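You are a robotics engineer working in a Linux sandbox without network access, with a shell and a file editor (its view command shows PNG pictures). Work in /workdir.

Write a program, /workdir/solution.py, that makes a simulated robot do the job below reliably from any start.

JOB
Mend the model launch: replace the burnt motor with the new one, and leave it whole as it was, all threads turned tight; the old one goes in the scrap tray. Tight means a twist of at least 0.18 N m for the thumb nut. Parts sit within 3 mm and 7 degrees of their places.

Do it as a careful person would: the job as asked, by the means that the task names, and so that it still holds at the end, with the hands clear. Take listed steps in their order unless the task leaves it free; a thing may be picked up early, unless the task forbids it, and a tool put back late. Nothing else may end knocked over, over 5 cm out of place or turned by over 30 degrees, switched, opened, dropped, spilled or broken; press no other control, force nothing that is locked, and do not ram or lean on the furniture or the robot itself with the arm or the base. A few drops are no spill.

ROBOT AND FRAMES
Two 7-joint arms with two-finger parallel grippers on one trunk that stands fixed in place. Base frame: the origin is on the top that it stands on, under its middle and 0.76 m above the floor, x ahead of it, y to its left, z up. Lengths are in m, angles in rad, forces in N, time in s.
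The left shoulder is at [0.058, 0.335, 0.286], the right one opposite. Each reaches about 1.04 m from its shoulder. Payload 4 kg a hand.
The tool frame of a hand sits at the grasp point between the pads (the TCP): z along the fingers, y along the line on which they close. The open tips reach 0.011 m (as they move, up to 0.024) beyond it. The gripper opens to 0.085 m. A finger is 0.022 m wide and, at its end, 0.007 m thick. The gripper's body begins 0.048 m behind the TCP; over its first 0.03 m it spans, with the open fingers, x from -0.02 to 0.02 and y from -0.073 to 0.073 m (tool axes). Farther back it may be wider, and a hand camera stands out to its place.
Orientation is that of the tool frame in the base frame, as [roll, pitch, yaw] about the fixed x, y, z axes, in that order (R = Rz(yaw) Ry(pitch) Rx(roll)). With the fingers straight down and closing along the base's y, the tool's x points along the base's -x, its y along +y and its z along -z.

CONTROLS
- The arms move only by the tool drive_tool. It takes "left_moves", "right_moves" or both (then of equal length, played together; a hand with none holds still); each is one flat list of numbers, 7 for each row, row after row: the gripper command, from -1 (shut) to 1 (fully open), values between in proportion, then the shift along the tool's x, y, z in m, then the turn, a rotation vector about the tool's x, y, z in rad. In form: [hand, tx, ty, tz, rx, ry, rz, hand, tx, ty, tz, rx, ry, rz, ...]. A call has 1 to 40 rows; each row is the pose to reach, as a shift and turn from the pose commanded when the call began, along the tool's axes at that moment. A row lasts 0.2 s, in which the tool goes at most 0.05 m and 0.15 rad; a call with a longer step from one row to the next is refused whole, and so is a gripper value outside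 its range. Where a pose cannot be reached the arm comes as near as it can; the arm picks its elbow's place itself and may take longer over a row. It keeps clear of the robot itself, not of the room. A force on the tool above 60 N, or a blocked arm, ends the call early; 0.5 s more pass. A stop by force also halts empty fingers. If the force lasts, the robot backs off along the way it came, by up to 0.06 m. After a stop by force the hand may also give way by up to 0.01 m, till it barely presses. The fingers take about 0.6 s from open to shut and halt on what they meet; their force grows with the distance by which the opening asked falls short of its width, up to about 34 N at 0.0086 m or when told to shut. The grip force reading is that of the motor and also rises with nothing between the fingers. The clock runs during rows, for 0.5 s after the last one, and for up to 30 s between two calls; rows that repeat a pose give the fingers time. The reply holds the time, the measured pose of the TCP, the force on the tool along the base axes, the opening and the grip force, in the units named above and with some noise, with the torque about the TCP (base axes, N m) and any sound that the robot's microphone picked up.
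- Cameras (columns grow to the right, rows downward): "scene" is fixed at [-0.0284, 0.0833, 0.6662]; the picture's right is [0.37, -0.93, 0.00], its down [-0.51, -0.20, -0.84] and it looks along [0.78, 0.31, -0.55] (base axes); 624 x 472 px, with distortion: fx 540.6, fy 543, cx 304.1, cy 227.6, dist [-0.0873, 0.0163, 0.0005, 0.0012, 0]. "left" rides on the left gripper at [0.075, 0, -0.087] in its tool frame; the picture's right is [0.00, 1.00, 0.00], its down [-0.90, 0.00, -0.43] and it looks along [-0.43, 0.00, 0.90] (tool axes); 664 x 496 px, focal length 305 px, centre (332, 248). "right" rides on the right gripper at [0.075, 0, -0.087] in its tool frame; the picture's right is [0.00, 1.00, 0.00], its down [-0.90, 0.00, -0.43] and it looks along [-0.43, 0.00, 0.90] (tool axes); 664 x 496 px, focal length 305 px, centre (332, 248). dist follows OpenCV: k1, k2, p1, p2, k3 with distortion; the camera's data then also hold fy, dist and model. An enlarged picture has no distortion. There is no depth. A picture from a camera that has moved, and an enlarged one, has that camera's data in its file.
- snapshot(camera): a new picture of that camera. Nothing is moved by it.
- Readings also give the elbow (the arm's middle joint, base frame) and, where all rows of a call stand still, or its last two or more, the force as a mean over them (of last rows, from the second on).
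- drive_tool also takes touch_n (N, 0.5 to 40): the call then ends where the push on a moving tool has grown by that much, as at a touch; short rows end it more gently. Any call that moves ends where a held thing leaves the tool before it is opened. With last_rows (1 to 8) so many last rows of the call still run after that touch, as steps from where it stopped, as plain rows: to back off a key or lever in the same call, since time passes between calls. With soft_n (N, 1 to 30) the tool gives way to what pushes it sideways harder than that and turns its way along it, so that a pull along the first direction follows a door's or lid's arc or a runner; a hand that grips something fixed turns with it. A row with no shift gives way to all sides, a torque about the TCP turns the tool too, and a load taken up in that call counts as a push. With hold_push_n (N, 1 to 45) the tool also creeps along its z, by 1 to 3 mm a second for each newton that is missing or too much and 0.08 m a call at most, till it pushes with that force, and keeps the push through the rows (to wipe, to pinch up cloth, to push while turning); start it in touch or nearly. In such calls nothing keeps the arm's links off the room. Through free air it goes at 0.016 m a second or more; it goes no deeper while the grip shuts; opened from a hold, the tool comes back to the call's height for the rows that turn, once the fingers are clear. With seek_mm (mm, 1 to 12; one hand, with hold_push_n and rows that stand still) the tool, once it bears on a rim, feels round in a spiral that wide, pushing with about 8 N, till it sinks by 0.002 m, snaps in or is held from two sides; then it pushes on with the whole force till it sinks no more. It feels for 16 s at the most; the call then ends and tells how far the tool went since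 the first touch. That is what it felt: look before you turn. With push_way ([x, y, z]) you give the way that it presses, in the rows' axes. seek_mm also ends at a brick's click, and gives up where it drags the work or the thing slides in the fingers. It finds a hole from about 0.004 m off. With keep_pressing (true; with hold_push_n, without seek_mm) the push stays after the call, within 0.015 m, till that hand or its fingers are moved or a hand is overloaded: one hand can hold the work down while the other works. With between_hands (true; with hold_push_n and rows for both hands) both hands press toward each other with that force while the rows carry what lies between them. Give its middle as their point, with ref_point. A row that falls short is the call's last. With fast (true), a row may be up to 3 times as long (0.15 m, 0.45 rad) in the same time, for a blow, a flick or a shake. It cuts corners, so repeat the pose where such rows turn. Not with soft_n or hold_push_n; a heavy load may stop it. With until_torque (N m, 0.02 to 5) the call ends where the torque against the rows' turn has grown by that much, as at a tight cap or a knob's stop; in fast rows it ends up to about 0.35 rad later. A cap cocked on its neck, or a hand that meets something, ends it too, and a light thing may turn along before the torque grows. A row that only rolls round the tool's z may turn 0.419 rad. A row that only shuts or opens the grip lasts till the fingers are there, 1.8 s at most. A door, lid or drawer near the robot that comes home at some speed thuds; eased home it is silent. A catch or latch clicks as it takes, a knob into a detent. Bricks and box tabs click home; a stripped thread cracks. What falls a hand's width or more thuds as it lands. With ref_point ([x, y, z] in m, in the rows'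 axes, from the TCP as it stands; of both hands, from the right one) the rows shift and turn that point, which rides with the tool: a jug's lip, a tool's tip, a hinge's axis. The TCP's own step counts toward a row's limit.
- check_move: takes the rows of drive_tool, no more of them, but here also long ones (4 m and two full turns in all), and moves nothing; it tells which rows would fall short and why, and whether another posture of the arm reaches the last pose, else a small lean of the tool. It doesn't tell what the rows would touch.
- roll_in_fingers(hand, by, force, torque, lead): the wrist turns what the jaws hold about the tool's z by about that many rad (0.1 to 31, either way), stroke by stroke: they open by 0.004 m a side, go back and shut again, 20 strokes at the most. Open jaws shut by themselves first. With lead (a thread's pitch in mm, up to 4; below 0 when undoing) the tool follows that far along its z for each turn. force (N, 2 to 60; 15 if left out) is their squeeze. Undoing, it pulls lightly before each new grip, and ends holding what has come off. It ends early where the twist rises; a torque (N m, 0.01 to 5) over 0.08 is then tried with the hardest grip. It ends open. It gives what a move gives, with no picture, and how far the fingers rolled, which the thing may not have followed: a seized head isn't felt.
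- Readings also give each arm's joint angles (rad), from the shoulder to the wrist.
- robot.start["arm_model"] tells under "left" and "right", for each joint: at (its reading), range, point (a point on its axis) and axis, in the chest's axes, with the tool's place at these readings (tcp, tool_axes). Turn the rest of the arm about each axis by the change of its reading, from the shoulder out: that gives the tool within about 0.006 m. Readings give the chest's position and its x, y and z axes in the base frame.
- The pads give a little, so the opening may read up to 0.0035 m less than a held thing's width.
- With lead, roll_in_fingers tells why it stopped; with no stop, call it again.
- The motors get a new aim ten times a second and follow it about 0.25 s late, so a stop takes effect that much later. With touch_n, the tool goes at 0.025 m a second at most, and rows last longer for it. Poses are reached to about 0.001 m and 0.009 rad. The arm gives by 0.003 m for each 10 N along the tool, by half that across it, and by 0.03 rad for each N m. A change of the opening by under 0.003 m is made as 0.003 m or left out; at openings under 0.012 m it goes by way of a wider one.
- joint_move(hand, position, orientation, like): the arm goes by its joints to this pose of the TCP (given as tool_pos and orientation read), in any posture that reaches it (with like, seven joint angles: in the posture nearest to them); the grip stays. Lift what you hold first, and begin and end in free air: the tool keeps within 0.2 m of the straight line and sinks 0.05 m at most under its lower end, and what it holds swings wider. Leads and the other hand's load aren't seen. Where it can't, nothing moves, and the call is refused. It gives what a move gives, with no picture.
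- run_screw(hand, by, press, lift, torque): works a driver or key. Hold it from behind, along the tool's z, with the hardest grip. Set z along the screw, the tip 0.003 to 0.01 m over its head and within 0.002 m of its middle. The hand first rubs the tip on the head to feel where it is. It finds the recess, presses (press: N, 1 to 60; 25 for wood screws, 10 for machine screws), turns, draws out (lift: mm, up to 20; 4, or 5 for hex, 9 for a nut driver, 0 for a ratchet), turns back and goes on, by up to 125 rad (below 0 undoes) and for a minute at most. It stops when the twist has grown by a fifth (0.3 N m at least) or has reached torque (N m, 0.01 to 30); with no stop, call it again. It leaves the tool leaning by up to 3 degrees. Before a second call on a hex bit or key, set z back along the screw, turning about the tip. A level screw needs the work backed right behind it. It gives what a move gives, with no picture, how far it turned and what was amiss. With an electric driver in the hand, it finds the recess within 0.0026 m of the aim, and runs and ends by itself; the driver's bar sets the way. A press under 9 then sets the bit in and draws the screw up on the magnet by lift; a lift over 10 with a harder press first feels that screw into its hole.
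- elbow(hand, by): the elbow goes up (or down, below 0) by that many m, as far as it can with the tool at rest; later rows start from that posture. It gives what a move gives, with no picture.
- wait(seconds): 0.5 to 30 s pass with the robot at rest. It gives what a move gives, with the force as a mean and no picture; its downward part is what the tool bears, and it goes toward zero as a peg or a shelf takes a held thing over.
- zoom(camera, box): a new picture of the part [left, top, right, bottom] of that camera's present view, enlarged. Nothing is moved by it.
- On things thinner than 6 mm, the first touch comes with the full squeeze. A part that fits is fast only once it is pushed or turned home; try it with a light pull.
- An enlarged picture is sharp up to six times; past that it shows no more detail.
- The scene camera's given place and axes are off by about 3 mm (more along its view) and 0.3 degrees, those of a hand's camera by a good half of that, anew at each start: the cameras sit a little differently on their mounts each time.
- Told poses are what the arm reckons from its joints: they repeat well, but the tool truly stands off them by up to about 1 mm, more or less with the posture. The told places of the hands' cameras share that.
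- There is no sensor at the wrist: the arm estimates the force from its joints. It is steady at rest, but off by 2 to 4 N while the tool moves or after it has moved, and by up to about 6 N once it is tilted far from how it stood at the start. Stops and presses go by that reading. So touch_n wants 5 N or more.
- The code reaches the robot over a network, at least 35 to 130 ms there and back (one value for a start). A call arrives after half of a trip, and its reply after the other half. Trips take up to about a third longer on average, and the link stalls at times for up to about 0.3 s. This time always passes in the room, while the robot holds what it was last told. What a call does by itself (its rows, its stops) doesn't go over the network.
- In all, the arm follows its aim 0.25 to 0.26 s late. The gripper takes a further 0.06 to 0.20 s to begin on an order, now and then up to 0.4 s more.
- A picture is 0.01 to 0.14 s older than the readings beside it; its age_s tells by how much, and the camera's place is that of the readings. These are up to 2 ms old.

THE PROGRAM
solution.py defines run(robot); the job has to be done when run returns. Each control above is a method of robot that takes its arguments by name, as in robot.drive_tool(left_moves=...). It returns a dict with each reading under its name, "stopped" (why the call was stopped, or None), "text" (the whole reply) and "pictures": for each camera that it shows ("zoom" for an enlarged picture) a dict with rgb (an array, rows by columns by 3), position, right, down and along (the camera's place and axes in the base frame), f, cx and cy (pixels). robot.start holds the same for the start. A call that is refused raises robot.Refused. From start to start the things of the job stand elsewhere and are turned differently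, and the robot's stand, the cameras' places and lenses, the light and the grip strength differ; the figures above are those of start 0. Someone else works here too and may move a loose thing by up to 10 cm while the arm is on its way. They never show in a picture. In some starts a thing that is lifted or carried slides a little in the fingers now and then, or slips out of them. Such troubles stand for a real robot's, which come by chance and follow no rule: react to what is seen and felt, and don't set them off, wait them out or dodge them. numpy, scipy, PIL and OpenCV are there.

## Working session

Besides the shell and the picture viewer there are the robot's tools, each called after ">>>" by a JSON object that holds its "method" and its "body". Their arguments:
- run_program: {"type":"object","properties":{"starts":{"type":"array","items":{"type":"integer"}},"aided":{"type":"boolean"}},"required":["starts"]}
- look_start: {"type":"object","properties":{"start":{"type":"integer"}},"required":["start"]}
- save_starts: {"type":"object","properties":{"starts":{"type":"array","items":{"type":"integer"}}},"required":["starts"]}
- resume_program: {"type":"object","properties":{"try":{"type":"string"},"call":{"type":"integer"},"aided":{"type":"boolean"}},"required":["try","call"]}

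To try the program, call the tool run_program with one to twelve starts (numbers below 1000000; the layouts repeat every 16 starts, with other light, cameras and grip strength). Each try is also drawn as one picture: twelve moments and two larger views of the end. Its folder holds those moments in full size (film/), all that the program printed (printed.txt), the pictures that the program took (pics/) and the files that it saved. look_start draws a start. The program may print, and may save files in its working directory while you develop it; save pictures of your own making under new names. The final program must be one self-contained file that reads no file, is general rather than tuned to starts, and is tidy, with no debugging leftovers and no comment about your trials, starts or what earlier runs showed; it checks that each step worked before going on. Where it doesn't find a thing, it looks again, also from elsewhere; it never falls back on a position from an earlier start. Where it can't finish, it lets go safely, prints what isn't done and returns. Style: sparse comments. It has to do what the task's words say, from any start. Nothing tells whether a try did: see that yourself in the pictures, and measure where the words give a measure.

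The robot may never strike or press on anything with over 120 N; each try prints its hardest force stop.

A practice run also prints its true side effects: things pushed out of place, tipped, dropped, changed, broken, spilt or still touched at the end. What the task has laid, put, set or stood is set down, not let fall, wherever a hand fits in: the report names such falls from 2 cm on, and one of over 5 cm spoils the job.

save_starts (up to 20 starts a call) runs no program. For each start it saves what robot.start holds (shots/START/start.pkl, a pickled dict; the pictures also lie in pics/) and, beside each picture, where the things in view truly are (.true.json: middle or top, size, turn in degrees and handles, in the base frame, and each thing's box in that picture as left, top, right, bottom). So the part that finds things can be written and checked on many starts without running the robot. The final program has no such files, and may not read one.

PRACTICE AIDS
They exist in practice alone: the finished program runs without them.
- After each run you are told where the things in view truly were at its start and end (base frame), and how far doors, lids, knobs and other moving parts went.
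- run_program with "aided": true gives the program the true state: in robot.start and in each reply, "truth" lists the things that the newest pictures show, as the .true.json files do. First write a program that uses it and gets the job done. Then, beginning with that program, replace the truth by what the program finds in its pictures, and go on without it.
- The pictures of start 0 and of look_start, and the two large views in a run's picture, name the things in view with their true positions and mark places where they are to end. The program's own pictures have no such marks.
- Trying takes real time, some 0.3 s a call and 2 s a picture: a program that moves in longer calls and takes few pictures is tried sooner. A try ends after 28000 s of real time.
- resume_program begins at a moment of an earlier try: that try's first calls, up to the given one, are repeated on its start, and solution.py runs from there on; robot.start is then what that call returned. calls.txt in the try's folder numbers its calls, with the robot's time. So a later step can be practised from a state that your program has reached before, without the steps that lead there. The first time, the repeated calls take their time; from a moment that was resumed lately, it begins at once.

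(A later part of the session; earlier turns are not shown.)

```bash
cd /workdir && sed -n 860,1290p solution.py
```

```text
        if part is not self.nut:
            tilt = min(np.linalg.norm(rotvec(miss[:3, :3] @ twin)) for twin in part.twins)
        return np.hypot(*miss[:2, 3]) < 2 * MM and -2.5 * MM < miss[2, 3] < part.perch + 2 * MM and tilt < 5 * DEG

    def over_tray(self, T):
        x, y, _ = apply(inv(self.tray.pose), T[:3, 3]) / MM
        return abs(x) < 50 and abs(y) < 35

    def in_tray(self, part):
        return self.over_tray(part.pose) and part.pose[2, 3] - self.table < 22 * MM and abs(part.pose[2, 0]) < 0.15

    def move_boat(self, T):
        for part in self.parts:
            if part.pose is not None and self.aboard(part):
                part.pose = T @ inv(self.boat.pose) @ part.pose
        self.boat.pose, self.table = T, T[2, 3]

    def gaps(self, points, others):
        """How far each point is from the nearest of the others, up to 4 cm."""
        gaps = np.full(len(points), 0.04)
        for shape, T in others:
            local = apply(inv(T), points)
            near = (np.abs(local - shape.middle) < shape.half + 0.04).all(1)
            gaps[near] = np.minimum(gaps[near], shape.distance(local[near]))
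        return gaps

    def gap(self, shape, T, *skipped):
        """How near a shape comes to the things, the other hand and the leaflet that leans back behind the boat."""
        points = apply(T, shape.hull)
        others = self.others(*skipped) + [self.other_hand]
        gaps = [self.gaps(points, others).min()]
        gaps += [self.gaps(apply(U, other.hull), [(shape, T)]).min() for other, U in others]
        if self.boat.pose is not None:
            far_side = apply(self.boat.pose, self.boat.shape.points)[:, 1].max() + 0.04
            gaps.append((far_side + 0.6 * (points[:, 2] - self.table) - points[:, 1]).min())
        return min(gaps)

    def height(self, shape, T):
        return (shape.hull @ T[2, :3]).min() + T[2, 3] - self.table

    def hand_gap(self, opening, T, *skipped):
        return min(self.gap(gripper(opening), T, *skipped), self.height(gripper(opening), T) + 2 * MM)

    def map_table(self, views):
        """Notes how much bare table lies round each spot; what is under the known things counts as bare."""
        self.cells = self.boat.pose[:3, 3] + grid(5, 350, 350, 0)
        seen = np.array([view.shows(self.cells, self.others()) for view in views])
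        plain = np.array([view.read(view.colours[STEEL], self.cells) > 0.4 for view in views])
        covered = np.minimum(*[self.gaps(self.cells + z * Z, self.others()) for z in (0.005, 0.07)]) < 0.012
        bare = (covered | seen.any(0) & (plain | ~seen).all(0)).astype(np.uint8).reshape(141, 141)
        self.room = cv2.distanceTransform(np.pad(bare, 1), cv2.DIST_L2, 5)[1:-1, 1:-1].ravel() * 5 * MM

    def spots(self, part, near):
        """Bare spots on the boat's near side, with their cost: roomy, close by and easy to reach is best."""
        free = np.minimum(*[self.gaps(self.cells + z * Z, self.others(part)) for z in (0.005, 0.07)])
        aside = -apply(inv(self.boat.pose), self.cells)[:, 1]
        cost = (12 * np.linalg.norm((self.cells - near)[:, :2], axis=1) + 60 * (0.04 - free)
                + 50 * np.maximum(0.065 - self.room, 0) + 40 * np.maximum(0.125 - aside, 0)
                + 25 * np.maximum(distance_out(self.cells) - 0.7, 0))
        cost[(self.room < 0.035) | (free < 0.016) | (aside < 0.08)] = np.inf
        spots = []
        while len(spots) < 30 and np.isfinite(cost.min()):
            spots.append((cost.min(), self.cells[cost.argmin()]))
            cost[np.linalg.norm(self.cells - spots[-1][1], axis=1) < 0.014] = np.inf
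        return spots

    def resting_places(self, thing, views, centre, radius):
        """Where within the radius a thing may lie, judged by what could bear it and by its colour."""
        others = self.others(thing)
        places = np.r_[centre[:2], self.table]
        if thing is self.tray:
            return places + grid(4, radius / MM, radius / MM, 0)
        places = places + 0.053 * Z + grid(4, radius / MM, radius / MM, 48)
        gaps = np.minimum(self.gaps(places, others), places[:, 2] - self.table)
        places = places[(gaps > 3 * MM) & (gaps < 22 * MM)]
        total = count = 0
        for view in views:
            scale = view.f * MM / view.project(places.mean(0))[1]
            layer = cv2.GaussianBlur(view.colours[thing.mark], (0, 0), 3 * scale)
            if thing is self.new:
                layer = cv2.dilate(layer, np.ones((int(36 * scale),) * 2))
                layer *= cv2.GaussianBlur(view.colours[STEEL], (0, 0), 3 * scale)
            shown = view.shows(places)
            total, count = total + shown * view.read(layer, places), count + shown
        return places[np.argsort(-total / np.maximum(count, 2))[:1500]]

    def steady_poses(self, part, T):
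        """The poses near T in which a part would stay: in its seat, or flat on the table or in the tray."""
        up = min((T[:3, :3] @ up for _, up in part.rests), key=lambda up: angle(up, Z))
        flat = pose(T[:3, 3], rot(swing(up, Z)) @ T[:3, :3])
        seat = min((self.seat(part) @ pose(turn=twin) for twin in part.twins),
                   key=lambda U: np.linalg.norm(rotvec(U.T @ T)))
        if part.perch:
            seat = at_height(pose(seat[:3, 3], flat[:3, :3]), np.clip(T[2, 3], seat[2, 3], seat[2, 3] + part.perch))
        flat = raised(flat, -self.height(part.shape, flat))
        if self.tray.pose is not None and self.over_tray(flat):
            flat = raised(flat, TRAY_FLOOR)
        return [U for U in (seat, flat)
                if np.linalg.norm((U - T)[:3, 3]) < 8 * MM and np.linalg.norm(rotvec(U.T @ T)) < 30 * DEG]

    def route(self, start, goal, load, margin, step):
        """A way to the goal that rises no higher over the things than the load needs; load is (shape, offset)s."""
        path = [start] + between(start, goal, 0.012)
        lifts = np.zeros(len(path))
        for i, T in enumerate(path):
            while lifts[i] < 0.2:
                U = within_reach(raised(T, lifts[i]))
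                gap = min(min(self.gap(shape, U @ G), self.height(shape, U @ G)) for shape, G in load)
                if gap >= margin:
                    break
                lifts[i] += max(margin - gap, 4 * MM)
        lifts = np.minimum(np.maximum.accumulate(lifts), np.maximum.accumulate(lifts[::-1])[::-1])
        lifts = sliding_window_view(np.pad(lifts, 1), 3).max(1)
        corners = [start] + [within_reach(raised(T, lift)) for T, lift in zip(path, lifts)] + [goal]
        rows = [start]
        for a, b, c in zip(corners, corners[1:], corners[2:] + [None]):
            if c is None or len(between(rows[-1], c, step)) > 1:
                rows += between(rows[-1], b, step)
        return rows[1:]

    def square_grasps(self, part):
        """Ways to take a part by its faces, as (cost, tool pose, width)."""
        for cost, axis, middle, width in part.grips:
            closing, middle, width = part.pose[:3, :3] @ axis, apply(part.pose, np.multiply(middle, MM)), width * MM
            for side, pitch in itertools.product((1, -1), (0, 5, -5, 10, -10, 17, -17, 25, -25, 35, -35, 45, -45)):
                along = rot(closing * pitch * DEG) @ unit(closing[2] * closing - Z)
                T = pose(middle, np.c_[np.cross(side * closing, along), side * closing, along])
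                T = backed(T, tip_length(width) - 7 * MM)
                if lean_of(T) > 50 * DEG or not reachable(T):
                    continue
                awkward = awkwardness(T)
                low = max(0, *[1.5 * MM - self.height(gripper(w), T) for w in (width, opening_for(width))])
                for rise in np.arange(low, 9 * MM, 2 * MM):
                    depth = 7 * MM + rise * along[2]
                    if depth > 0.9 * MM:
                        yield cost + awkward + shallowness(depth), raised(T, rise), width

    def rough_grasps(self, part):
        """Ways to take a part by whatever edges it shows, for where the fingers cannot get square to it."""
        points = apply(part.pose, part.shape.hull)
        middles = apply(part.pose, np.unique([middle for _, _, middle, _ in part.grips], axis=0) * MM)
        leans = [(0, 0)] + [(a * s, b * s) for a, b in ((1, 0), (0, 1)) for s in (-28, -17, -8, 8, 17, 28)]
        for middle, yaw, lean in itertools.product(middles, range(0, 360, 15), leans):
            T = tool_pose(middle, yaw * DEG) @ pose(turn=rot(np.r_[lean, 0] * DEG))
            if not reachable(backed(T, 0.02)):
                continue
            local = apply(inv(T), points)
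            local = local[np.abs(local[:, 0]) < 11 * MM]
            ends = [local[side * local[:, 1] > (side * local[:, 1]).max() - 0.8 * MM] for side in (-1, 1)]
            first, second = [end.mean(0) for end in ends]
            width, top = np.ptp(local[:, 1]), max(end[:, 2].min() for end in ends)
            cost = 4 + (angle(second - first, Y) / (22 * DEG)) ** 2 + awkwardness(T)
            cost += np.linalg.norm(middle - part.pose[:3, 3]) / 0.016
            for depth in np.array([8, 5, 3.2]) * MM if width < FULL_OPENING - 4 * MM else ():
                U = T @ pose((0, (first[1] + second[1]) / 2, top + depth - tip_length(width)))
                yield cost + shallowness(depth), U, width

    def fittings(self, part, grip, spare):
        """Tool poses that put a part in its seat from this grip, with their cost."""
        if abs(grip[1, 2]) > 0.25 or (abs(grip[1, 0]) > 0.25 and part is not self.nut):
            return []
        tools = [(shift, self.seat(part) @ pose((shift, 0, part.perch), twin) @ inv(grip))
                 for twin in part.twins for shift in part.play]
        return [(2 * lean_of(T) + 0.2 * abs(wrist_angles(T)[1]) + 300 * abs(shift), T) for shift, T in tools
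                if lean_of(T) < 20 * DEG and reachable(raised(T, part.lift), spare)]

    def restings(self, part, grip, goal):
        """The sides that a part can be set down on from this grip, with their cost; it may topple the last bit."""
        back = -grip[2, :3]
        options = []
        for steps, up in part.rests:
            lean = angle(up, back)
            topple = np.clip(lean - 36 * DEG, 0, 14 * DEG)
            if lean - topple < 50 * DEG:
                up = rot(unit(np.cross(up, back)) * topple) @ up
                cost = {'seat': 12, 'tray': 1, 'table': 2}[goal] * steps + 2 * lean ** 2 + 6 * topple
                options.append((cost, rot(swing(up, Z))))
        return options

    def lie(self, part, turn):
        """What this turn costs the next grip, and whether the part has to be righted from it.

        It best lies along the boat, and if on its side, with its top away from the boat, where the hand can lean.
        """
        lies = [self.boat.pose[:3, :3].T @ turn @ twin for twin in part.twins]
        cost = min((np.hypot(*lie[:2, 0]) - lie[0, 0]) ** 2 + 6 * (np.hypot(*lie[:2, 2]) + lie[1, 2]) for lie in lies)
        return cost, max(lie[2, 2] for lie in lies) < 0.5

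    def placing(self, part, grip, width, goal, near):
        """The best place for a held part on its way to the goal: (cost, (tool pose, 'seat', 'tray' or 'table'))."""
        opening = opening_for(width)

        def examine_seat(T, _):
            gap = self.hand_gap(opening, T, part)
            return squeeze_cost(gap) if gap > -0.3 * MM else np.inf, (T, 'seat')

        def examine_spot(option, allowance):
            turn, spot, kind = option
            T = pose(spot + 0.012 * Z, turn) @ inv(grip)
            leant = raised(within_reach(raised(T, 0.03), spot + 0.042 * Z), -0.03)
            topple = angle(T[:3, 2], leant[:3, 2])
            if topple > 28 * DEG or not reachable(leant) or 6 * topple > allowance:
                return np.inf, None
            floor = spot[2] - self.table
            T = raised(leant, floor - self.height(part.shape, leant @ grip))
            fall = max(floor + 1 * MM - self.height(gripper(opening), T), 0)
            T = raised(T, fall)
            gap = min(self.gap(gripper(opening), T, part), self.gap(part.shape, raised(T @ grip, 6 * MM), part))
            crowding = np.interp(gap / MM, (0, 3, 20), (30, 3, 0)) if kind == 'table' else squeeze_cost(gap)
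            return 6 * topple + 300 * fall + crowding if gap > 0 and fall < 0.01 else np.inf, (T, kind)

        if goal == 'seat':
            best = cheapest(self.fittings(part, grip, -7 * MM), examine_seat, 12)
            if best[1]:
                return best
        spots = [(cost, spot, 'table') for cost, spot in self.spots(part, near)]
        if goal == 'tray':
            spots = [(cost + 12, spot, kind) for cost, spot, kind in spots]
            spots.append((0, self.tray.pose[:3, 3] + TRAY_FLOOR * Z, 'tray'))
        options = []
        for (cost, rest), yaw in itertools.product(self.restings(part, grip, goal), range(0, 360, 15)):
            turn = rot((heading(self.boat.pose) + yaw * DEG) * Z) @ rest
            cost += 0.3 * abs(wrist_angles(pose(near, turn) @ inv(grip))[1])
            askew, upset = (0, False) if goal == 'tray' else self.lie(part, turn)
            options += [(cost + askew + extra + 60 * upset * max(distance_out(spot) - 0.65, 0), (turn, spot, kind))
                        for extra, spot, kind in spots]
        return cheapest(options, examine_spot, 300)

    def fingers_fit(self, part, T, width):
        """A quick test of the fingertips alone."""
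        half, tip = width / 2 + 2.5 * MM, tip_length(width + 5 * MM)
        corners = [(x * MM, side * (half + y * MM), tip - z * MM) for side in (-1, 1) for x in (-7, 7)
                   for y, z in ((0, 0), (7, 0), (12.5, 10), (13, 24), (15, 37))]
        corners = apply(T, corners)
        return min(self.gaps(corners, self.others(part)).min(), corners[:, 2].min() - self.table) > -0.5 * MM

    def best_grasp(self, part, goal, grasps, unrest):
        options, placings = [], []
        near = part.pose[:3, 3]
        spot_cost = min([cost for cost, _ in self.spots(part, near)], default=0)
        for cost, T, width in grasps:
            if self.fingers_fit(part, T, width) and reachable(backed(T, APPROACH), -7 * MM):
                grip = inv(T) @ part.pose
                onward = [c + spot_cost * (goal != 'tray') for c, _ in self.restings(part, grip, goal)]
                onward += [c for c, _ in self.fittings(part, grip, 4 * MM)] if goal == 'seat' else []
                if onward:
                    options.append((cost + min(onward) + self.chance.uniform(0, unrest), (T, width, min(onward))))

        def examine(option, allowance):
            T, width, onward = option
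            choices = []
            for extra, opening in (0, opening_for(width)), (1, min(width + 5 * MM, FULL_OPENING)):
                gap = np.inf
                for back in (0, 0.008, 0.02, APPROACH):
                    if extra + squeeze_cost(gap) < min(allowance, 50):
                        gap = min(gap, self.hand_gap(opening, backed(T, back)))
                choices.append((extra + squeeze_cost(gap), opening))
            extra, opening = min(choices)
            if extra >= min(allowance, 50) or len(placings) > 20:
                return np.inf, None
            placings.append(self.placing(part, inv(T) @ part.pose, width, goal, near)[0] - onward)
            return extra + max(placings[-1] - (0 if onward < spot_cost else 3), 0), (T, width, opening)

        return cheapest(options, examine, 2000)[1]

    def plan(self, part, goal, unrest):
        """The best grasp for taking a part toward its goal, if any: (tool pose, width, opening). Unrest varies it."""
        grasps, best = list(self.square_grasps(part)), None
        if self.seated(part) or not self.aboard(part):
            best = self.best_grasp(part, goal, grasps, unrest)
        return best or self.best_grasp(part, goal, grasps + list(self.rough_grasps(part)), unrest)

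    def dragging(self, part):
        """Where the shut fingertips can press on a part to draw it nearer or toward more room: (tool pose, shift)."""
        middle, (aft, abeam) = part.pose[:3, 3], self.boat.pose[:3, :2].T
        x, y, _ = apply(inv(self.boat.pose), middle)
        if self.aboard(part):
            shift = np.clip(0.1 - part.shape.radius - x, -0.04, 0.04) * aft
        else:
            too_far = np.clip(distance_out(middle) - 0.78, 0, 0.05)
            shift = 0.03 * np.sign(y) * abeam - too_far * rot(bearing(middle) * Z) @ X
        gaps = np.array([self.gap(part.shape, pose(s * shift) @ part.pose, part) for s in np.arange(9) / 8])
        shift = shift * np.cumprod(gaps[1:] > min(gaps[0], 0) - 2 * MM).mean()
        points = apply(part.pose, part.shape.hull)
        tops = some(points[points[:, 2] > points[:, 2].max() - 2 * MM], 60)
        options = []
        for top, yaw, lean in itertools.product(tops, range(0, 360, 90), (0, -8, 8, -20, 20, -35, 35)):
            T = backed(tool_pose(top, heading(self.boat.pose) + yaw * DEG, lean * DEG * aft), tip_length(0))
            T = within_reach(T, top)
            tips = apply(T, gripper(0).hull)
            T = pose(top - tips[tips[:, 2] < tips[:, 2].min() + 1 * MM].mean(0)) @ T
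            if reachable(T, -7 * MM) and reachable(pose(shift) @ T, -7 * MM):
                options.append((awkwardness(T) + np.linalg.norm(top - middle) / 0.015 + self.chance.uniform(0, 0.7), T))

        def examine(T, _):
            gap = min(self.hand_gap(0, pose(s * shift) @ T, part) for s in np.linspace(0, 1, 5))
            return squeeze_cost(gap - 1 * MM) if gap > 0.5 * MM else np.inf, (T, shift)

        best = cheapest(options, examine, 300)[1]
        if best is None or np.linalg.norm(shift) < 0.009:
            raise Stuck(f'the fingers find no room at the {part.name}')
        return best

# ---------------------------------------------------------------- the work

MOUNT = pose((0.075, 0, -0.087), rot(-25.5 * DEG * Y) @ rot(90 * DEG * Z))
LOOKOUTS = [((0.66, 0.44, 0.33), 90), ((0.66, 0.36, 0.33), -90), ((0.6, 0.2, 0.36), 60), ((0.6, 0.58, 0.4), -60)]
FLAT, STEADY = (10, 10, 1, 0.05, 0.05, 5), (3, 3, 0.4, 0.2, 0.2, 5)
FREE, IN_HAND = (10, 10, 10, 20, 20, 20), (3, 0.4, 2, 1.5, 8, 1.5)
NEARBY = 2.5, 2, 1.2, 0.8, 0.6, 0.6
STROKE = 240 * DEG
LEAD = PITCH * STROKE / (2 * np.pi)
NUT_WIDTH, NUT_SNUG, NUT_OPEN = 0.0263, 0.022, 0.036
TIGHT_TORQUE, PROOF_TORQUE = 0.42, 0.3


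class Worker:
    """The left hand with its camera, and what it holds."""

    def __init__(self, robot):
        self.robot = robot
        self.hand = Hand(robot)
        self.bench = Bench(told_pose(robot.start, 'right'))
        self.mount, self.white = MOUNT, (1, 1, 1)
        self.held = self.grip = self.whole = None
        self.last_seen = {}
        self.failures = Trouble, robot.Refused

    def travel(self, goal, opening=None, tolerance=2 * MM):
        hand = self.hand
        opening = hand.opening if opening is None else opening
        hand.opening = min(hand.opening, opening)
        if self.held:
            load, margin, step = [(gripper(hand.width), np.eye(4)), (self.held.shape, self.grip)], 6 * MM, 0.016
        else:
            load, margin, step = [(gripper(hand.opening), np.eye(4))], 12 * MM, 0.035
        hand.follow(self.bench.route(hand.aim, goal, load, margin, step))
        hand.settle(goal, tolerance)
        if opening > hand.opening:
            hand.set_opening(opening)

    # ------------------------------------------------------------ looking

    def view(self, picture, tool):
        blockers = [(gripper(self.hand.width), tool)] + ([(self.held.shape, tool @ self.grip)] if self.held else [])
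        return View(picture, tool @ self.mount, blockers, self.white)

    def snapshot(self):
        self.whole = self.robot.snapshot(camera='left')['pictures']['left']
        return self.whole

    def look(self, target, radius):
        """An enlarged picture of what lies within the radius of the target."""
        whole = self.whole
        size = np.array(whole['rgb'].shape[1::-1])
        local = apply(inv(self.hand.pose @ self.mount), target)
        half = size / size[1] * np.clip(whole['f'] * radius / local[2], size[1] / 12 + 1, size[1] / 2 - 1)
        middle = np.clip((whole['cx'], whole['cy']) + whole['f'] * local[:2] / local[2], half, size - half)
        box = [int(v) for v in (*(middle - half), *(middle + half))]
        return self.view(self.robot.zoom(camera='left', box=box)['pictures']['zoom'], self.hand.pose)

    def look_round(self, target, radius, count, shift=0):
        """Pictures of a spot from several sides, taking those from which the boat does not hide it."""
        stands = []
        for twist in np.arange(-135 + shift % 45, 136, 45) * DEG:
            T = tool_pose(target, bearing(target) + twist) @ pose(-0.25 * MOUNT[:3, 2] - MOUNT[:3, 3])
            T = within_reach(T, target)
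            if reachable(T) and self.bench.gap(gripper(FULL_OPENING), T) > 12 * MM:
                probes = apply(inv(self.bench.boat.pose), target + grid(10, 10, 10, 0) + 8 * MM * Z)
                eye = apply(inv(self.bench.boat.pose) @ T, MOUNT[:3, 3])
                stands.append((twist, T, self.bench.boat.shape.hides(probes, eye).mean()))
        if len(stands) < 2:
            raise Trouble('the camera cannot be brought there')
        now = wrist_angles(self.hand.pose)[1]

        def cost(tour):
            twists = [twist for twist, _, _ in tour]
            return (0.15 * abs(twists[0] - now) + sum(3 * hidden for _, _, hidden in tour)
                    + sum(abs(abs(b - a) - 100 * DEG) for a, b in zip(twists, twists[1:])))

        tours = list(itertools.combinations(stands, min(count, len(stands))))
        views = []
        for _, T, _ in min(tours + [tour[::-1] for tour in tours], key=cost):
            self.travel(T, None if self.held else FULL_OPENING, 5 * MM)
            views.append(self.look(target, radius))
        self.hand.raise_elbow()
        self.track_boat(views)
        return views

    def calibrate(self, pictures):
        """Finds where the camera truly sits from the open fingers."""
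        pads, shifts = pad_shape(), grid(1, 7, 7, 9)
        views = [View(picture, MOUNT) for picture in pictures]
        scores = sum(view.scan(pads, np.eye(4), shifts, 0.55) for view in views)
        T = fit(pads, pose(shifts[scores.argmax()]), views, (3, 3, 4, 0.15, 0.15, 0.15),
                reaches=(1.5, 1.2, 0.8, 0.5, 0.5), prior=np.eye(4))
        self.mount = inv(T) @ MOUNT
        return support(pads, T, views)[0] > 0.7

    def survey(self):
        """Finds the boat, the table, the tray and the new motor, and checks that the drive is whole."""
        bench, boat = self.bench, self.bench.boat
        shots = []
        for position, yaw in LOOKOUTS:
            self.travel(within_reach(tool_pose(position, yaw * DEG)), FULL_OPENING)
            shots.append((self.snapshot(), self.hand.pose))
            if len(shots) > 1 and self.calibrate([picture for picture, _ in shots]):
                views = [self.view(*shot) for shot in shots]
                places = (0.72, 0.42, bench.table) + grid(8, 200, 240, 0)
                sure, T = search(boat.shape, views, boat.turns, places, 8, (10, 10, 10, 0.05, 0.05, 5), count=4)
                if sure > SURE:
                    break
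        else:
            raise Trouble('the launch is not to be seen')
        boat.pose, bench.table = T, T[2, 3]
        beside = apply(T, grid(5, 120, 130, 0))
        colours = np.vstack([view.read(view.rgb, beside[view.shows(beside, bench.others())]) for view in views]) + 1.0
        self.white = np.median(colours / colours[:, 1:2], axis=0)
        views = [self.view(*shot) for shot in shots]
        for thing, cell, height in (bench.tray, 5, 0), (bench.new, 3, 11.5 * MM):
            places = raised(T, height)[:3, 3] + grid(cell, 330, 330, 0)
            places = places[(bench.gaps(places, bench.others()) > 0.01) & views[0].shows(places)]
            sure, U = search(thing.shape, views, turns(range(0, 360, 12)), places, cell, FLAT, bench.others(), 8)
            thing.pose = U if sure > 0.4 else None
        for part in bench.nut, bench.clamp, bench.old:
            part.pose = bench.seat(part)
        self.track_boat(self.look_round(apply(T, (0.03, 0, 0.07)), 0.11, 3), 3)
        for thing in bench.tray, bench.new:
            if thing.pose is None:
                self.locate(thing)
        bench.map_table(views)
```

```bash
cd /workdir && sed -n 1290,1700p solution.py
```

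```text
        bench.map_table(views)

    def track_boat(self, views, sag=0.1):
        """Brings the boat's pose up to date, if the pictures show enough of it."""
        boat, others = self.bench.boat, self.bench.others(self.bench.boat)
        if max(visible_edges(boat.shape, boat.pose, view, others)[1] for view in views) < 0.2:
            return False
        slack = (3, 3, sag, 0.02, 0.02, 1.5)
        T = fit(boat.shape, boat.pose, views, slack, others, NEARBY)
        found = support(boat.shape, T, views, others)[0] > SURE
        if not found and len(views) > 1:
            around = [rot(a * DEG * Z) @ boat.pose[:3, :3] for a in range(-18, 19, 2)]
            T = search(boat.shape, views, around, boat.pose[:3, 3] + grid(3, 105, 105, 0), 3, slack, count=2)[1]
            sure, shown = support(boat.shape, T, views, others)
            found = sure > SURE and shown > 0.4
        if found:
            self.bench.move_boat(T)
        return found

    def check_boat(self, target):
        """Takes a close look at the boat from where the hand is. If it has gone, looks round for it and says no."""
        if self.track_boat([self.look(target, 0.075)], 0.5):
            return True
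        self.look_round(raised(self.bench.boat.pose, 0.07)[:3, 3], 0.16, 3)
        return False

    def spot(self, thing, views, centre, radius, hint):
        """The likeliest pose of a thing within the radius, with its credit; a steady pose is preferred."""
        bench, others = self.bench, self.bench.others(thing)
        hints = [] if hint is None else [hint]
        places = bench.resting_places(thing, views, centre, radius)
        found = [search(thing.shape, views, thing.turns, places, 3, FREE if thing.rests else FLAT, others, hints=hints)]
        for guess in (hints + [found[0][1]] if thing.rests else []):
            for T in bench.steady_poses(thing, guess):
                T = fit(thing.shape, T, views, STEADY, others, NEARBY)
                found.append((1.12 * credit(thing.shape, T, views, others), T))
        return max(found, key=lambda pair: pair[0])

    def locate(self, thing):
        """Finds a thing: where it should be, then round there, then all over the bench."""
        bench, close = self.bench, thing.shape.radius + 0.035
        if thing.pose is not None:
            views = self.look_round(thing.pose[:3, 3], close, 2)
            expected, thing.pose = thing.pose, None
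            self.last_seen[thing] = expected[:3, 3]
            sure, T = self.spot(thing, views, expected[:3, 3], 0.02, expected)
            if sure > (LIKELY if np.linalg.norm((T - expected)[:3, 3]) < 3 * MM else SURE):
                thing.pose = T
                return views
        near, best = self.last_seen.get(thing, bench.boat.pose[:3, 3]), (0,)
        stations = [apply(bench.boat.pose, (x, y, 0.03)) for y in (0, -0.16) for x in (0.05, -0.11, 0.16)]
        stations.sort(key=lambda station: np.linalg.norm(station - near))
        for tries, station in enumerate([near, near] + stations):
            station = np.r_[station[:2], bench.table + 0.03]
            views = self.look_round(station, 0.12, 3, 20 * tries)
            sure, T = self.spot(thing, views, station, 0.13, None)
            if 0.25 < sure < SURE + 0.15:
                views = self.look_round(T[:3, 3], close, 3, 20 * tries + 10)
                sure, T = self.spot(thing, views, T[:3, 3], 0.03, T)
            best = max(best, (sure, T, views), key=lambda found: found[0])
            if sure > SURE:
                break
        if best[0] < LIKELY:
            raise Stuck(f'the {thing.name} is not to be seen')
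        thing.pose = best[1]
        return best[2]

    def feel_grip(self):
        """Looks how the held part lies in the fingers. False if that cannot be made out."""
        part, tool = self.held, self.hand.pose
        view = self.look(apply(tool, self.grip[:3, 3]), part.shape.radius + 0.008)
        view.blockers = view.blockers[:1]
        expected, found = tool @ self.grip, []
        for x, z, a in itertools.product((0, -5, 5), (0, 5), (0, -12, 12)):
            T = tool @ pose(self.grip[:3, 3] + np.array([x, 0, z]) * MM, rot(a * DEG * Y) @ self.grip[:3, :3])
            T = fit(part.shape, T, [view], IN_HAND, reaches=(3, 2, 1.2, 0.8, 0.5, 0.5), axes=tool[:3, :3])
            slide = inv(expected) @ T
            doubt = 15 * np.linalg.norm(slide[:3, 3]) + 0.3 * np.linalg.norm(rotvec(slide))
            found.append((credit(part.shape, T, [view]) - doubt, T))
        sure, T = max(found, key=lambda pair: pair[0])
        if sure > LIKELY:
            self.grip = inv(tool) @ T
        return sure > LIKELY

    # ------------------------------------------------------------ handling

    def pick(self, part, grasp, width, opening):
        bench, hand = self.bench, self.hand
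        seated = bench.seated(part)
        self.travel(backed(grasp, APPROACH), opening)
        before = part.pose
        view = self.look(before[:3, 3], 0.07)
        if bench.aboard(part):
            self.track_boat([view], 0.5)
        T = fit(part.shape, part.pose, [view], (1.5, 1.5, 0.3, 0.3, 0.3, 2), bench.others(part), (2, 1.5, 1, 0.6))
        if credit(part.shape, T, [view], bench.others(part)) < SURE - 0.15:
            raise Trouble('it is not where it was')
        part.pose = T
        grasp = pose(T[:3, 3] - before[:3, 3]) @ grasp
        if hand.line(backed(grasp, 0.025), 0.005, touch_n=8):
            raise Trouble('something is in the way of the hand')
        hand.settle(backed(grasp, 0.025), 0.8 * MM)
        if hand.line(grasp, 0.003, touch_n=8):
            if apply(inv(grasp), hand.pose[:3, 3])[2] < -4 * MM:
                raise Trouble('something is in the way of the fingers')
            hand.line(backed(hand.aim, 0.7 * MM), 0.003)
        self.close_on(part, width)
        goal = within_reach(raised(hand.aim, part.lift) if seated else backed(hand.aim, 0.015))
        if hand.line(goal, 0.004, touch_n=12) or goal[2, 3] - hand.pose[2, 3] > 4 * MM:
            raise Trouble('it is caught on something')

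    def close_on(self, part, width):
        """Shuts the fingers, which centre the part and as a rule square it to the pads."""
        hand = self.hand
        height = hand.pose[2, 3]
        for opening in np.arange(width - 9 * MM, 0.03, -9 * MM):
            hand.set_opening(opening)
            if hand.pose[2, 3] - height > 2.5 * MM:
                raise Trouble('the fingertips bear on something')
            if hand.width > opening + 3 * MM:
                break
        hand.set_opening(0)
        if not min(size for *_, size in part.grips) - 4 < hand.width / MM < width / MM + 3:
            raise Trouble('the fingers missed it')
        grip = inv(hand.pose) @ part.pose
        faces = [(angle(Y, side * grip[:3, :3] @ axis), side * grip[:3, :3] @ axis, middle)
                 for _, axis, middle, size in part.grips for side in (1, -1) if -4 < hand.width / MM - size < 2.5]
        askew, closing, middle = min(faces, key=lambda face: face[0], default=(np.inf, None, None))
        if askew < (20 if hand.width > width - 4 * MM else 60) * DEG:
            grip[:3, :3] = rot(swing(closing, Y)) @ grip[:3, :3]
            grip[1, 3] -= apply(grip, np.multiply(middle, MM))[1]
        self.held, self.grip, part.pose = part, grip, None

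    def let_go(self, rise=0.035, opening=None):
        """Opens the fingers a little and draws them back."""
        hand = self.hand
        if self.held:
            self.held.pose, self.held = hand.pose @ self.grip, None
        hand.set_opening(opening or max(opening_for(hand.width + 1 * MM), hand.opening))
        hand.line(within_reach(backed(hand.aim, rise)), 0.008)

    def lower(self, T, leeway):
        """Goes down to the pose by touch. False if the hand is held up above it."""
        for force in (6, 10):
            self.hand.line(raised(T, -2.5 * MM), 0.002, touch_n=force)
            if self.hand.pose[2, 3] - T[2, 3] < leeway:
                return True
        return False

    def put(self, goal):
        """Sets the held part in its seat, in the tray or on the table."""
        bench, hand, part = self.bench, self.hand, self.held
        known, above, misses = self.feel_grip(), None, 0
        for _ in range(14):
            near = apply(hand.pose, self.grip[:3, 3])
            aim = goal if misses < 4 and (known or goal == 'tray') else 'table'
            found = bench.placing(part, self.grip, hand.width + 1 * MM, aim, near)[1]
            if not found:
                break
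            T, kind = found
            hover = raised(T, {'seat': part.lift + 3 * MM, 'tray': 0.032, 'table': 0.012}[kind])
            if above != kind or np.linalg.norm(hover[:3, 3] - hand.pose[:3, 3]) > 4 * MM:
                self.travel(hover)
                above = kind
                if kind == 'seat':
                    known = self.feel_grip()
                    misses += not self.check_boat(bench.seat(part)[:3, 3])
                    continue
                if kind == 'tray':
                    self.check_tray([self.look(bench.tray.pose[:3, 3], 0.1)])
                    continue
            if kind == 'seat' and misses:
                T = pose(rot(2.3 * misses * Z) @ X * 0.9 * MM) @ T
            hand.settle(raised(T, hover[2, 3] - T[2, 3]), 0.4 * MM if kind == 'seat' else 2 * MM)
            if self.lower(T, 2.7 * MM if kind == 'seat' else 6 * MM if known else 0.02):
                return self.let_go()
            if hand.line(hover, 0.004, touch_n=12):
                raise Trouble('it is caught on something')
            above, misses = None, misses + 1
            if kind == 'table':
                bench.room[np.linalg.norm((bench.cells - T[:3, 3])[:, :2], axis=1) < 0.03] = 0
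            known = self.feel_grip()
        raise Trouble('it cannot be set down')

    def check_tray(self, views):
        tray, others = self.bench.tray, self.bench.others(self.bench.tray)
        T = fit(tray.shape, tray.pose, views, FLAT, others, (5, 4, 2.5, 1.5, 1, 1))
        if credit(tray.shape, T, views, others) > LIKELY:
            tray.pose = T
        else:
            self.locate(tray)

    def drag(self, part):
        """Draws a part that no grip fits along under the shut fingertips."""
        hand = self.hand
        T, shift = self.bench.dragging(part)
        self.travel(backed(T, 0.03), 0, 0.8 * MM)
        if hand.line(raised(T, -8 * MM), 0.002, touch_n=6) and hand.pose[2, 3] - T[2, 3] < 4 * MM:
            hand.line(raised(hand.aim, -1.7 * MM), 0.002)
            hand.line(pose(shift) @ hand.aim, 0.003, touch_n=12)
            part.pose = pose(shift) @ part.pose
        hand.line(within_reach(backed(hand.aim, 0.035)), 0.008)

    def recover(self, trouble):
        """Leaves the hand empty and clear after a step has failed."""
        hand = self.hand
        if self.held and (isinstance(trouble, Dropped) or hand.width < 5 * MM):
            self.last_seen[self.held], self.held = apply(hand.pose, self.grip[:3, 3]), None
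        if self.held:
            with contextlib.suppress(*self.failures):
                hand.line(at_height(hand.aim, self.bench.table), 0.003, touch_n=6)
        for _ in range(2):
            with contextlib.suppress(*self.failures):
                self.let_go()
                break
        with contextlib.suppress(*self.failures):
            hand.untangle()

    def arrived(self, part, goal):
        bench = self.bench
        if goal == 'tray' and bench.tray.pose is None:
            self.locate(bench.tray)
        views = self.locate(part)
        if goal == 'tray' and bench.ashore(part):
            self.check_tray(views)
        return {'seat': bench.seated, 'tray': bench.in_tray, 'table': bench.ashore}[goal](part)

    def bring(self, part, goal):
        """Takes a part to its goal by as many grips as it needs; one that has fallen there is set down anew."""
        bench, failures, fallen = self.bench, 0, False
        for attempt in range(16):
            try:
                if self.arrived(part, goal) and not (fallen and goal != 'table' and bench.plan(part, goal, 0)):
                    return
                fallen = False
                if part is bench.nut and bench.seated(part):
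                    self.unscrew()
                elif grasp := bench.plan(part, goal, 2 * failures + 0.5 * max(attempt - 3, 0)):
                    self.pick(part, *grasp)
                else:
                    self.drag(part)
                    failures += 1
                    continue
                self.put(goal)
            except self.failures as trouble:
                print(f'{part.name}: {trouble}')
                fallen = isinstance(trouble, Dropped)
                failures += 4 if isinstance(trouble, Stuck) else 0 if fallen else 1
                self.recover(trouble)
                if failures > 7:
                    break
        raise Trouble(f'the {part.name} could not be brought to the {goal}')

    def take_off(self, part):
        """Parks a part on the table; one that has fallen into the hull may stay there till there is more room."""
        try:
            self.bring(part, 'table')
        except Trouble:
            if part.pose is not None and self.bench.seated(part):
                raise

    def clear_hull(self):
        bench = self.bench
        for part in bench.clamp, bench.nut:
            if part.pose is None or bench.aboard(part):
                self.bring(bench.new, 'table')
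                self.bring(part, 'table')

    # ------------------------------------------------------------ the thread

    def straddle_nut(self, twist):
        """Brings the open fingers round the nut on its stud, square to its flats, with the wrist twisted so."""
        bench, hand, nut = self.bench, self.hand, self.bench.nut
        yaw = bearing(nut.pose[:3, 3])
        yaw += wrap(12 * (heading(nut.pose) + 15 * DEG - yaw)) / 12

        def grasp():
            middle = np.r_[bench.boat.pose[:2, 3], nut.pose[2, 3]]
            return backed(tool_pose(middle, yaw), tip_length(NUT_WIDTH) - 7 * MM)

        self.travel(raised(grasp(), 0.028), NUT_OPEN)
        if not self.check_boat(nut.pose[:3, 3]):
            raise Trouble('the launch is not where it was')
        hand.settle(raised(grasp(), 0.02), 0.5 * MM)
        if hand.line(grasp(), 0.003, touch_n=8) and hand.pose[2, 3] - grasp()[2, 3] > 3 * MM:
            raise Trouble('something is in the way of the fingers')
        hand.spin(-twist)

    def unscrew(self):
        """Undoes the nut stroke by stroke till it follows a light pull, and lifts it off."""
        bench, hand, nut = self.bench, self.hand, self.bench.nut
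        self.straddle_nut(-STROKE / 2)
        risen = max(nut.pose[2, 3] - bench.seat(nut)[2, 3], 0)
        below = apply(inv(hand.pose), nut.pose[:3, 3])[2]
        for stroke in range(16):
            hand.set_opening(NUT_SNUG if stroke else 0)
            if not NUT_WIDTH - 4 * MM < hand.width < NUT_WIDTH + 3 * MM:
                raise Trouble('the fingers missed it')
            hand.spin(-STROKE)
            if risen < THREAD - LEAD / 2:
                hand.line(raised(hand.aim, LEAD), 0.003)
                risen += LEAD
            if risen > THREAD - 1.5 * LEAD and self.follows():
                nut.pose = hand.pose @ pose(below * Z, DOWN @ rot(15 * DEG * Z))
                self.close_on(nut, NUT_WIDTH)
                if hand.line(at_height(hand.aim, hand.pose[2, 3] + nut.lift - 3 * MM), 0.003, touch_n=15):
                    raise Trouble('it is caught on the thread')
                return
            hand.set_opening(NUT_OPEN)
            hand.spin(STROKE)
        raise Trouble('it does not come off')

    def follows(self):
        """Whether the nut between the fingers comes up with a light pull, at once or as the pull is eased."""
        hand = self.hand
        aim, height = hand.aim, hand.pose[2, 3]
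        for goal in raised(aim, 3 * MM), aim:
            hand.line(goal, 0.003)
            if hand.pose[2, 3] - height > 2 * MM:
                return True
        return False

    def tighten(self):
        """Runs the nut down its thread and turns it tight. True if the wrist felt it go tight."""
        bench, hand, nut = self.bench, self.hand, self.bench.nut
        self.straddle_nut(STROKE / 2)
        strokes = int((min(nut.pose[2, 3] - bench.seat(nut)[2, 3], THREAD) - 0.5 * MM) / LEAD)
        for _ in range(strokes):
            hand.set_opening(NUT_SNUG)
            aim = hand.aim
            if hand.spin(STROKE, until_torque=0.3):
                break
            hand.set_opening(NUT_OPEN)
            hand.spin(-STROKE)
            hand.line(raised(aim, -LEAD), 0.003)
        hand.set_opening(NUT_OPEN)
        hand.line(tool_pose(np.r_[bench.boat.pose[:2, 3], hand.aim[2, 3]], bearing(hand.aim[:3, 3])), 0.003)
        for _ in range(5):
            reply = self.robot.roll_in_fingers(hand='left', by=12, force=20, lead=PITCH / MM, torque=TIGHT_TORQUE)
            hand.read(reply)
            hand.aim = hand.pose
            if tight := 'torque asked' in reply['text'] and self.resists():
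                break
        self.let_go(0.03, NUT_OPEN + 4 * MM)
        return tight

    def resists(self):
        """Whether the nut between the fingers stands a test twist without turning."""
        hand = self.hand
        hand.set_opening(0)
        firm = hand.drive([(np.zeros(3), i * 1.5 * DEG * Z) for i in range(1, 11)], until_torque=PROOF_TORQUE)
        hand.set_opening(NUT_OPEN)
        return firm

    def fasten(self):
        bench, nut = self.bench, self.bench.nut
        for _ in range(4):
            self.bring(nut, 'seat')
            try:
                tight = self.tighten()
                if self.arrived(nut, 'seat') and tight and nut.pose[2, 3] - bench.seat(nut)[2, 3] < THREAD / 2:
                    return
                raise Trouble('it has not gone tight on the clamp')
            except self.failures as trouble:
                print(f'{nut.name}: {trouble}')
                self.recover(trouble)
        raise Trouble('the thumb nut could not be tightened')

    def inspect(self):
        """Sees that the clamp and the half-hidden motor have kept their seats, and the old motor its tray."""
        bench = self.bench
        views = self.look_round((bench.clamp.pose + bench.new.pose)[:3, 3] / 2, 0.07, 3)
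        for part in bench.clamp, bench.new:
            others = bench.others(part)
            part.pose = fit(part.shape, part.pose, views, STEADY, others, NEARBY)
            seen = bench.seated(part) and credit(part.shape, part.pose, views, others) > LIKELY - 0.05
            if not (seen or self.arrived(part, 'seat')):
                raise Trouble(f'the {part.name} has left its seat')
        self.bring(bench.old, 'tray')


def run(robot):
    worker = Worker(robot)
    bench, home = worker.bench, worker.hand.pose
    steps = [('find the launch, the tray and the new motor', worker.survey),
             ('take off the thumb nut', lambda: worker.take_off(bench.nut)),
             ('take off the clamp', lambda: worker.take_off(bench.clamp)),
             ('put the burnt motor in the scrap tray', lambda: worker.bring(bench.old, 'tray')),
             ('see that nothing lies loose in the hull', worker.clear_hull),
             ('fit the new motor', lambda: worker.bring(bench.new, 'seat')),
             ('put the clamp back', lambda: worker.bring(bench.clamp, 'seat')),
             ('tighten the thumb nut', worker.fasten),
             ('look the work over', worker.inspect)]
    done = 0
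    for _ in range(2):
        done = min(done, 1)
        try:
            for _, step in steps[done:]:
                step()
                done += 1
            break
        except Exception as trouble:
            print(f'Could not {steps[done][0]}: {trouble}')
            worker.recover(trouble)
    try:
        worker.travel(home, FULL_OPENING, 5 * MM)
    except worker.failures as trouble:
        print(f'The hand is not back at its place: {trouble}')
    left = '; '.join(name for name, _ in steps[done:])
    print(f'Not done: {left}.' if left else 'The launch is mended.')
```

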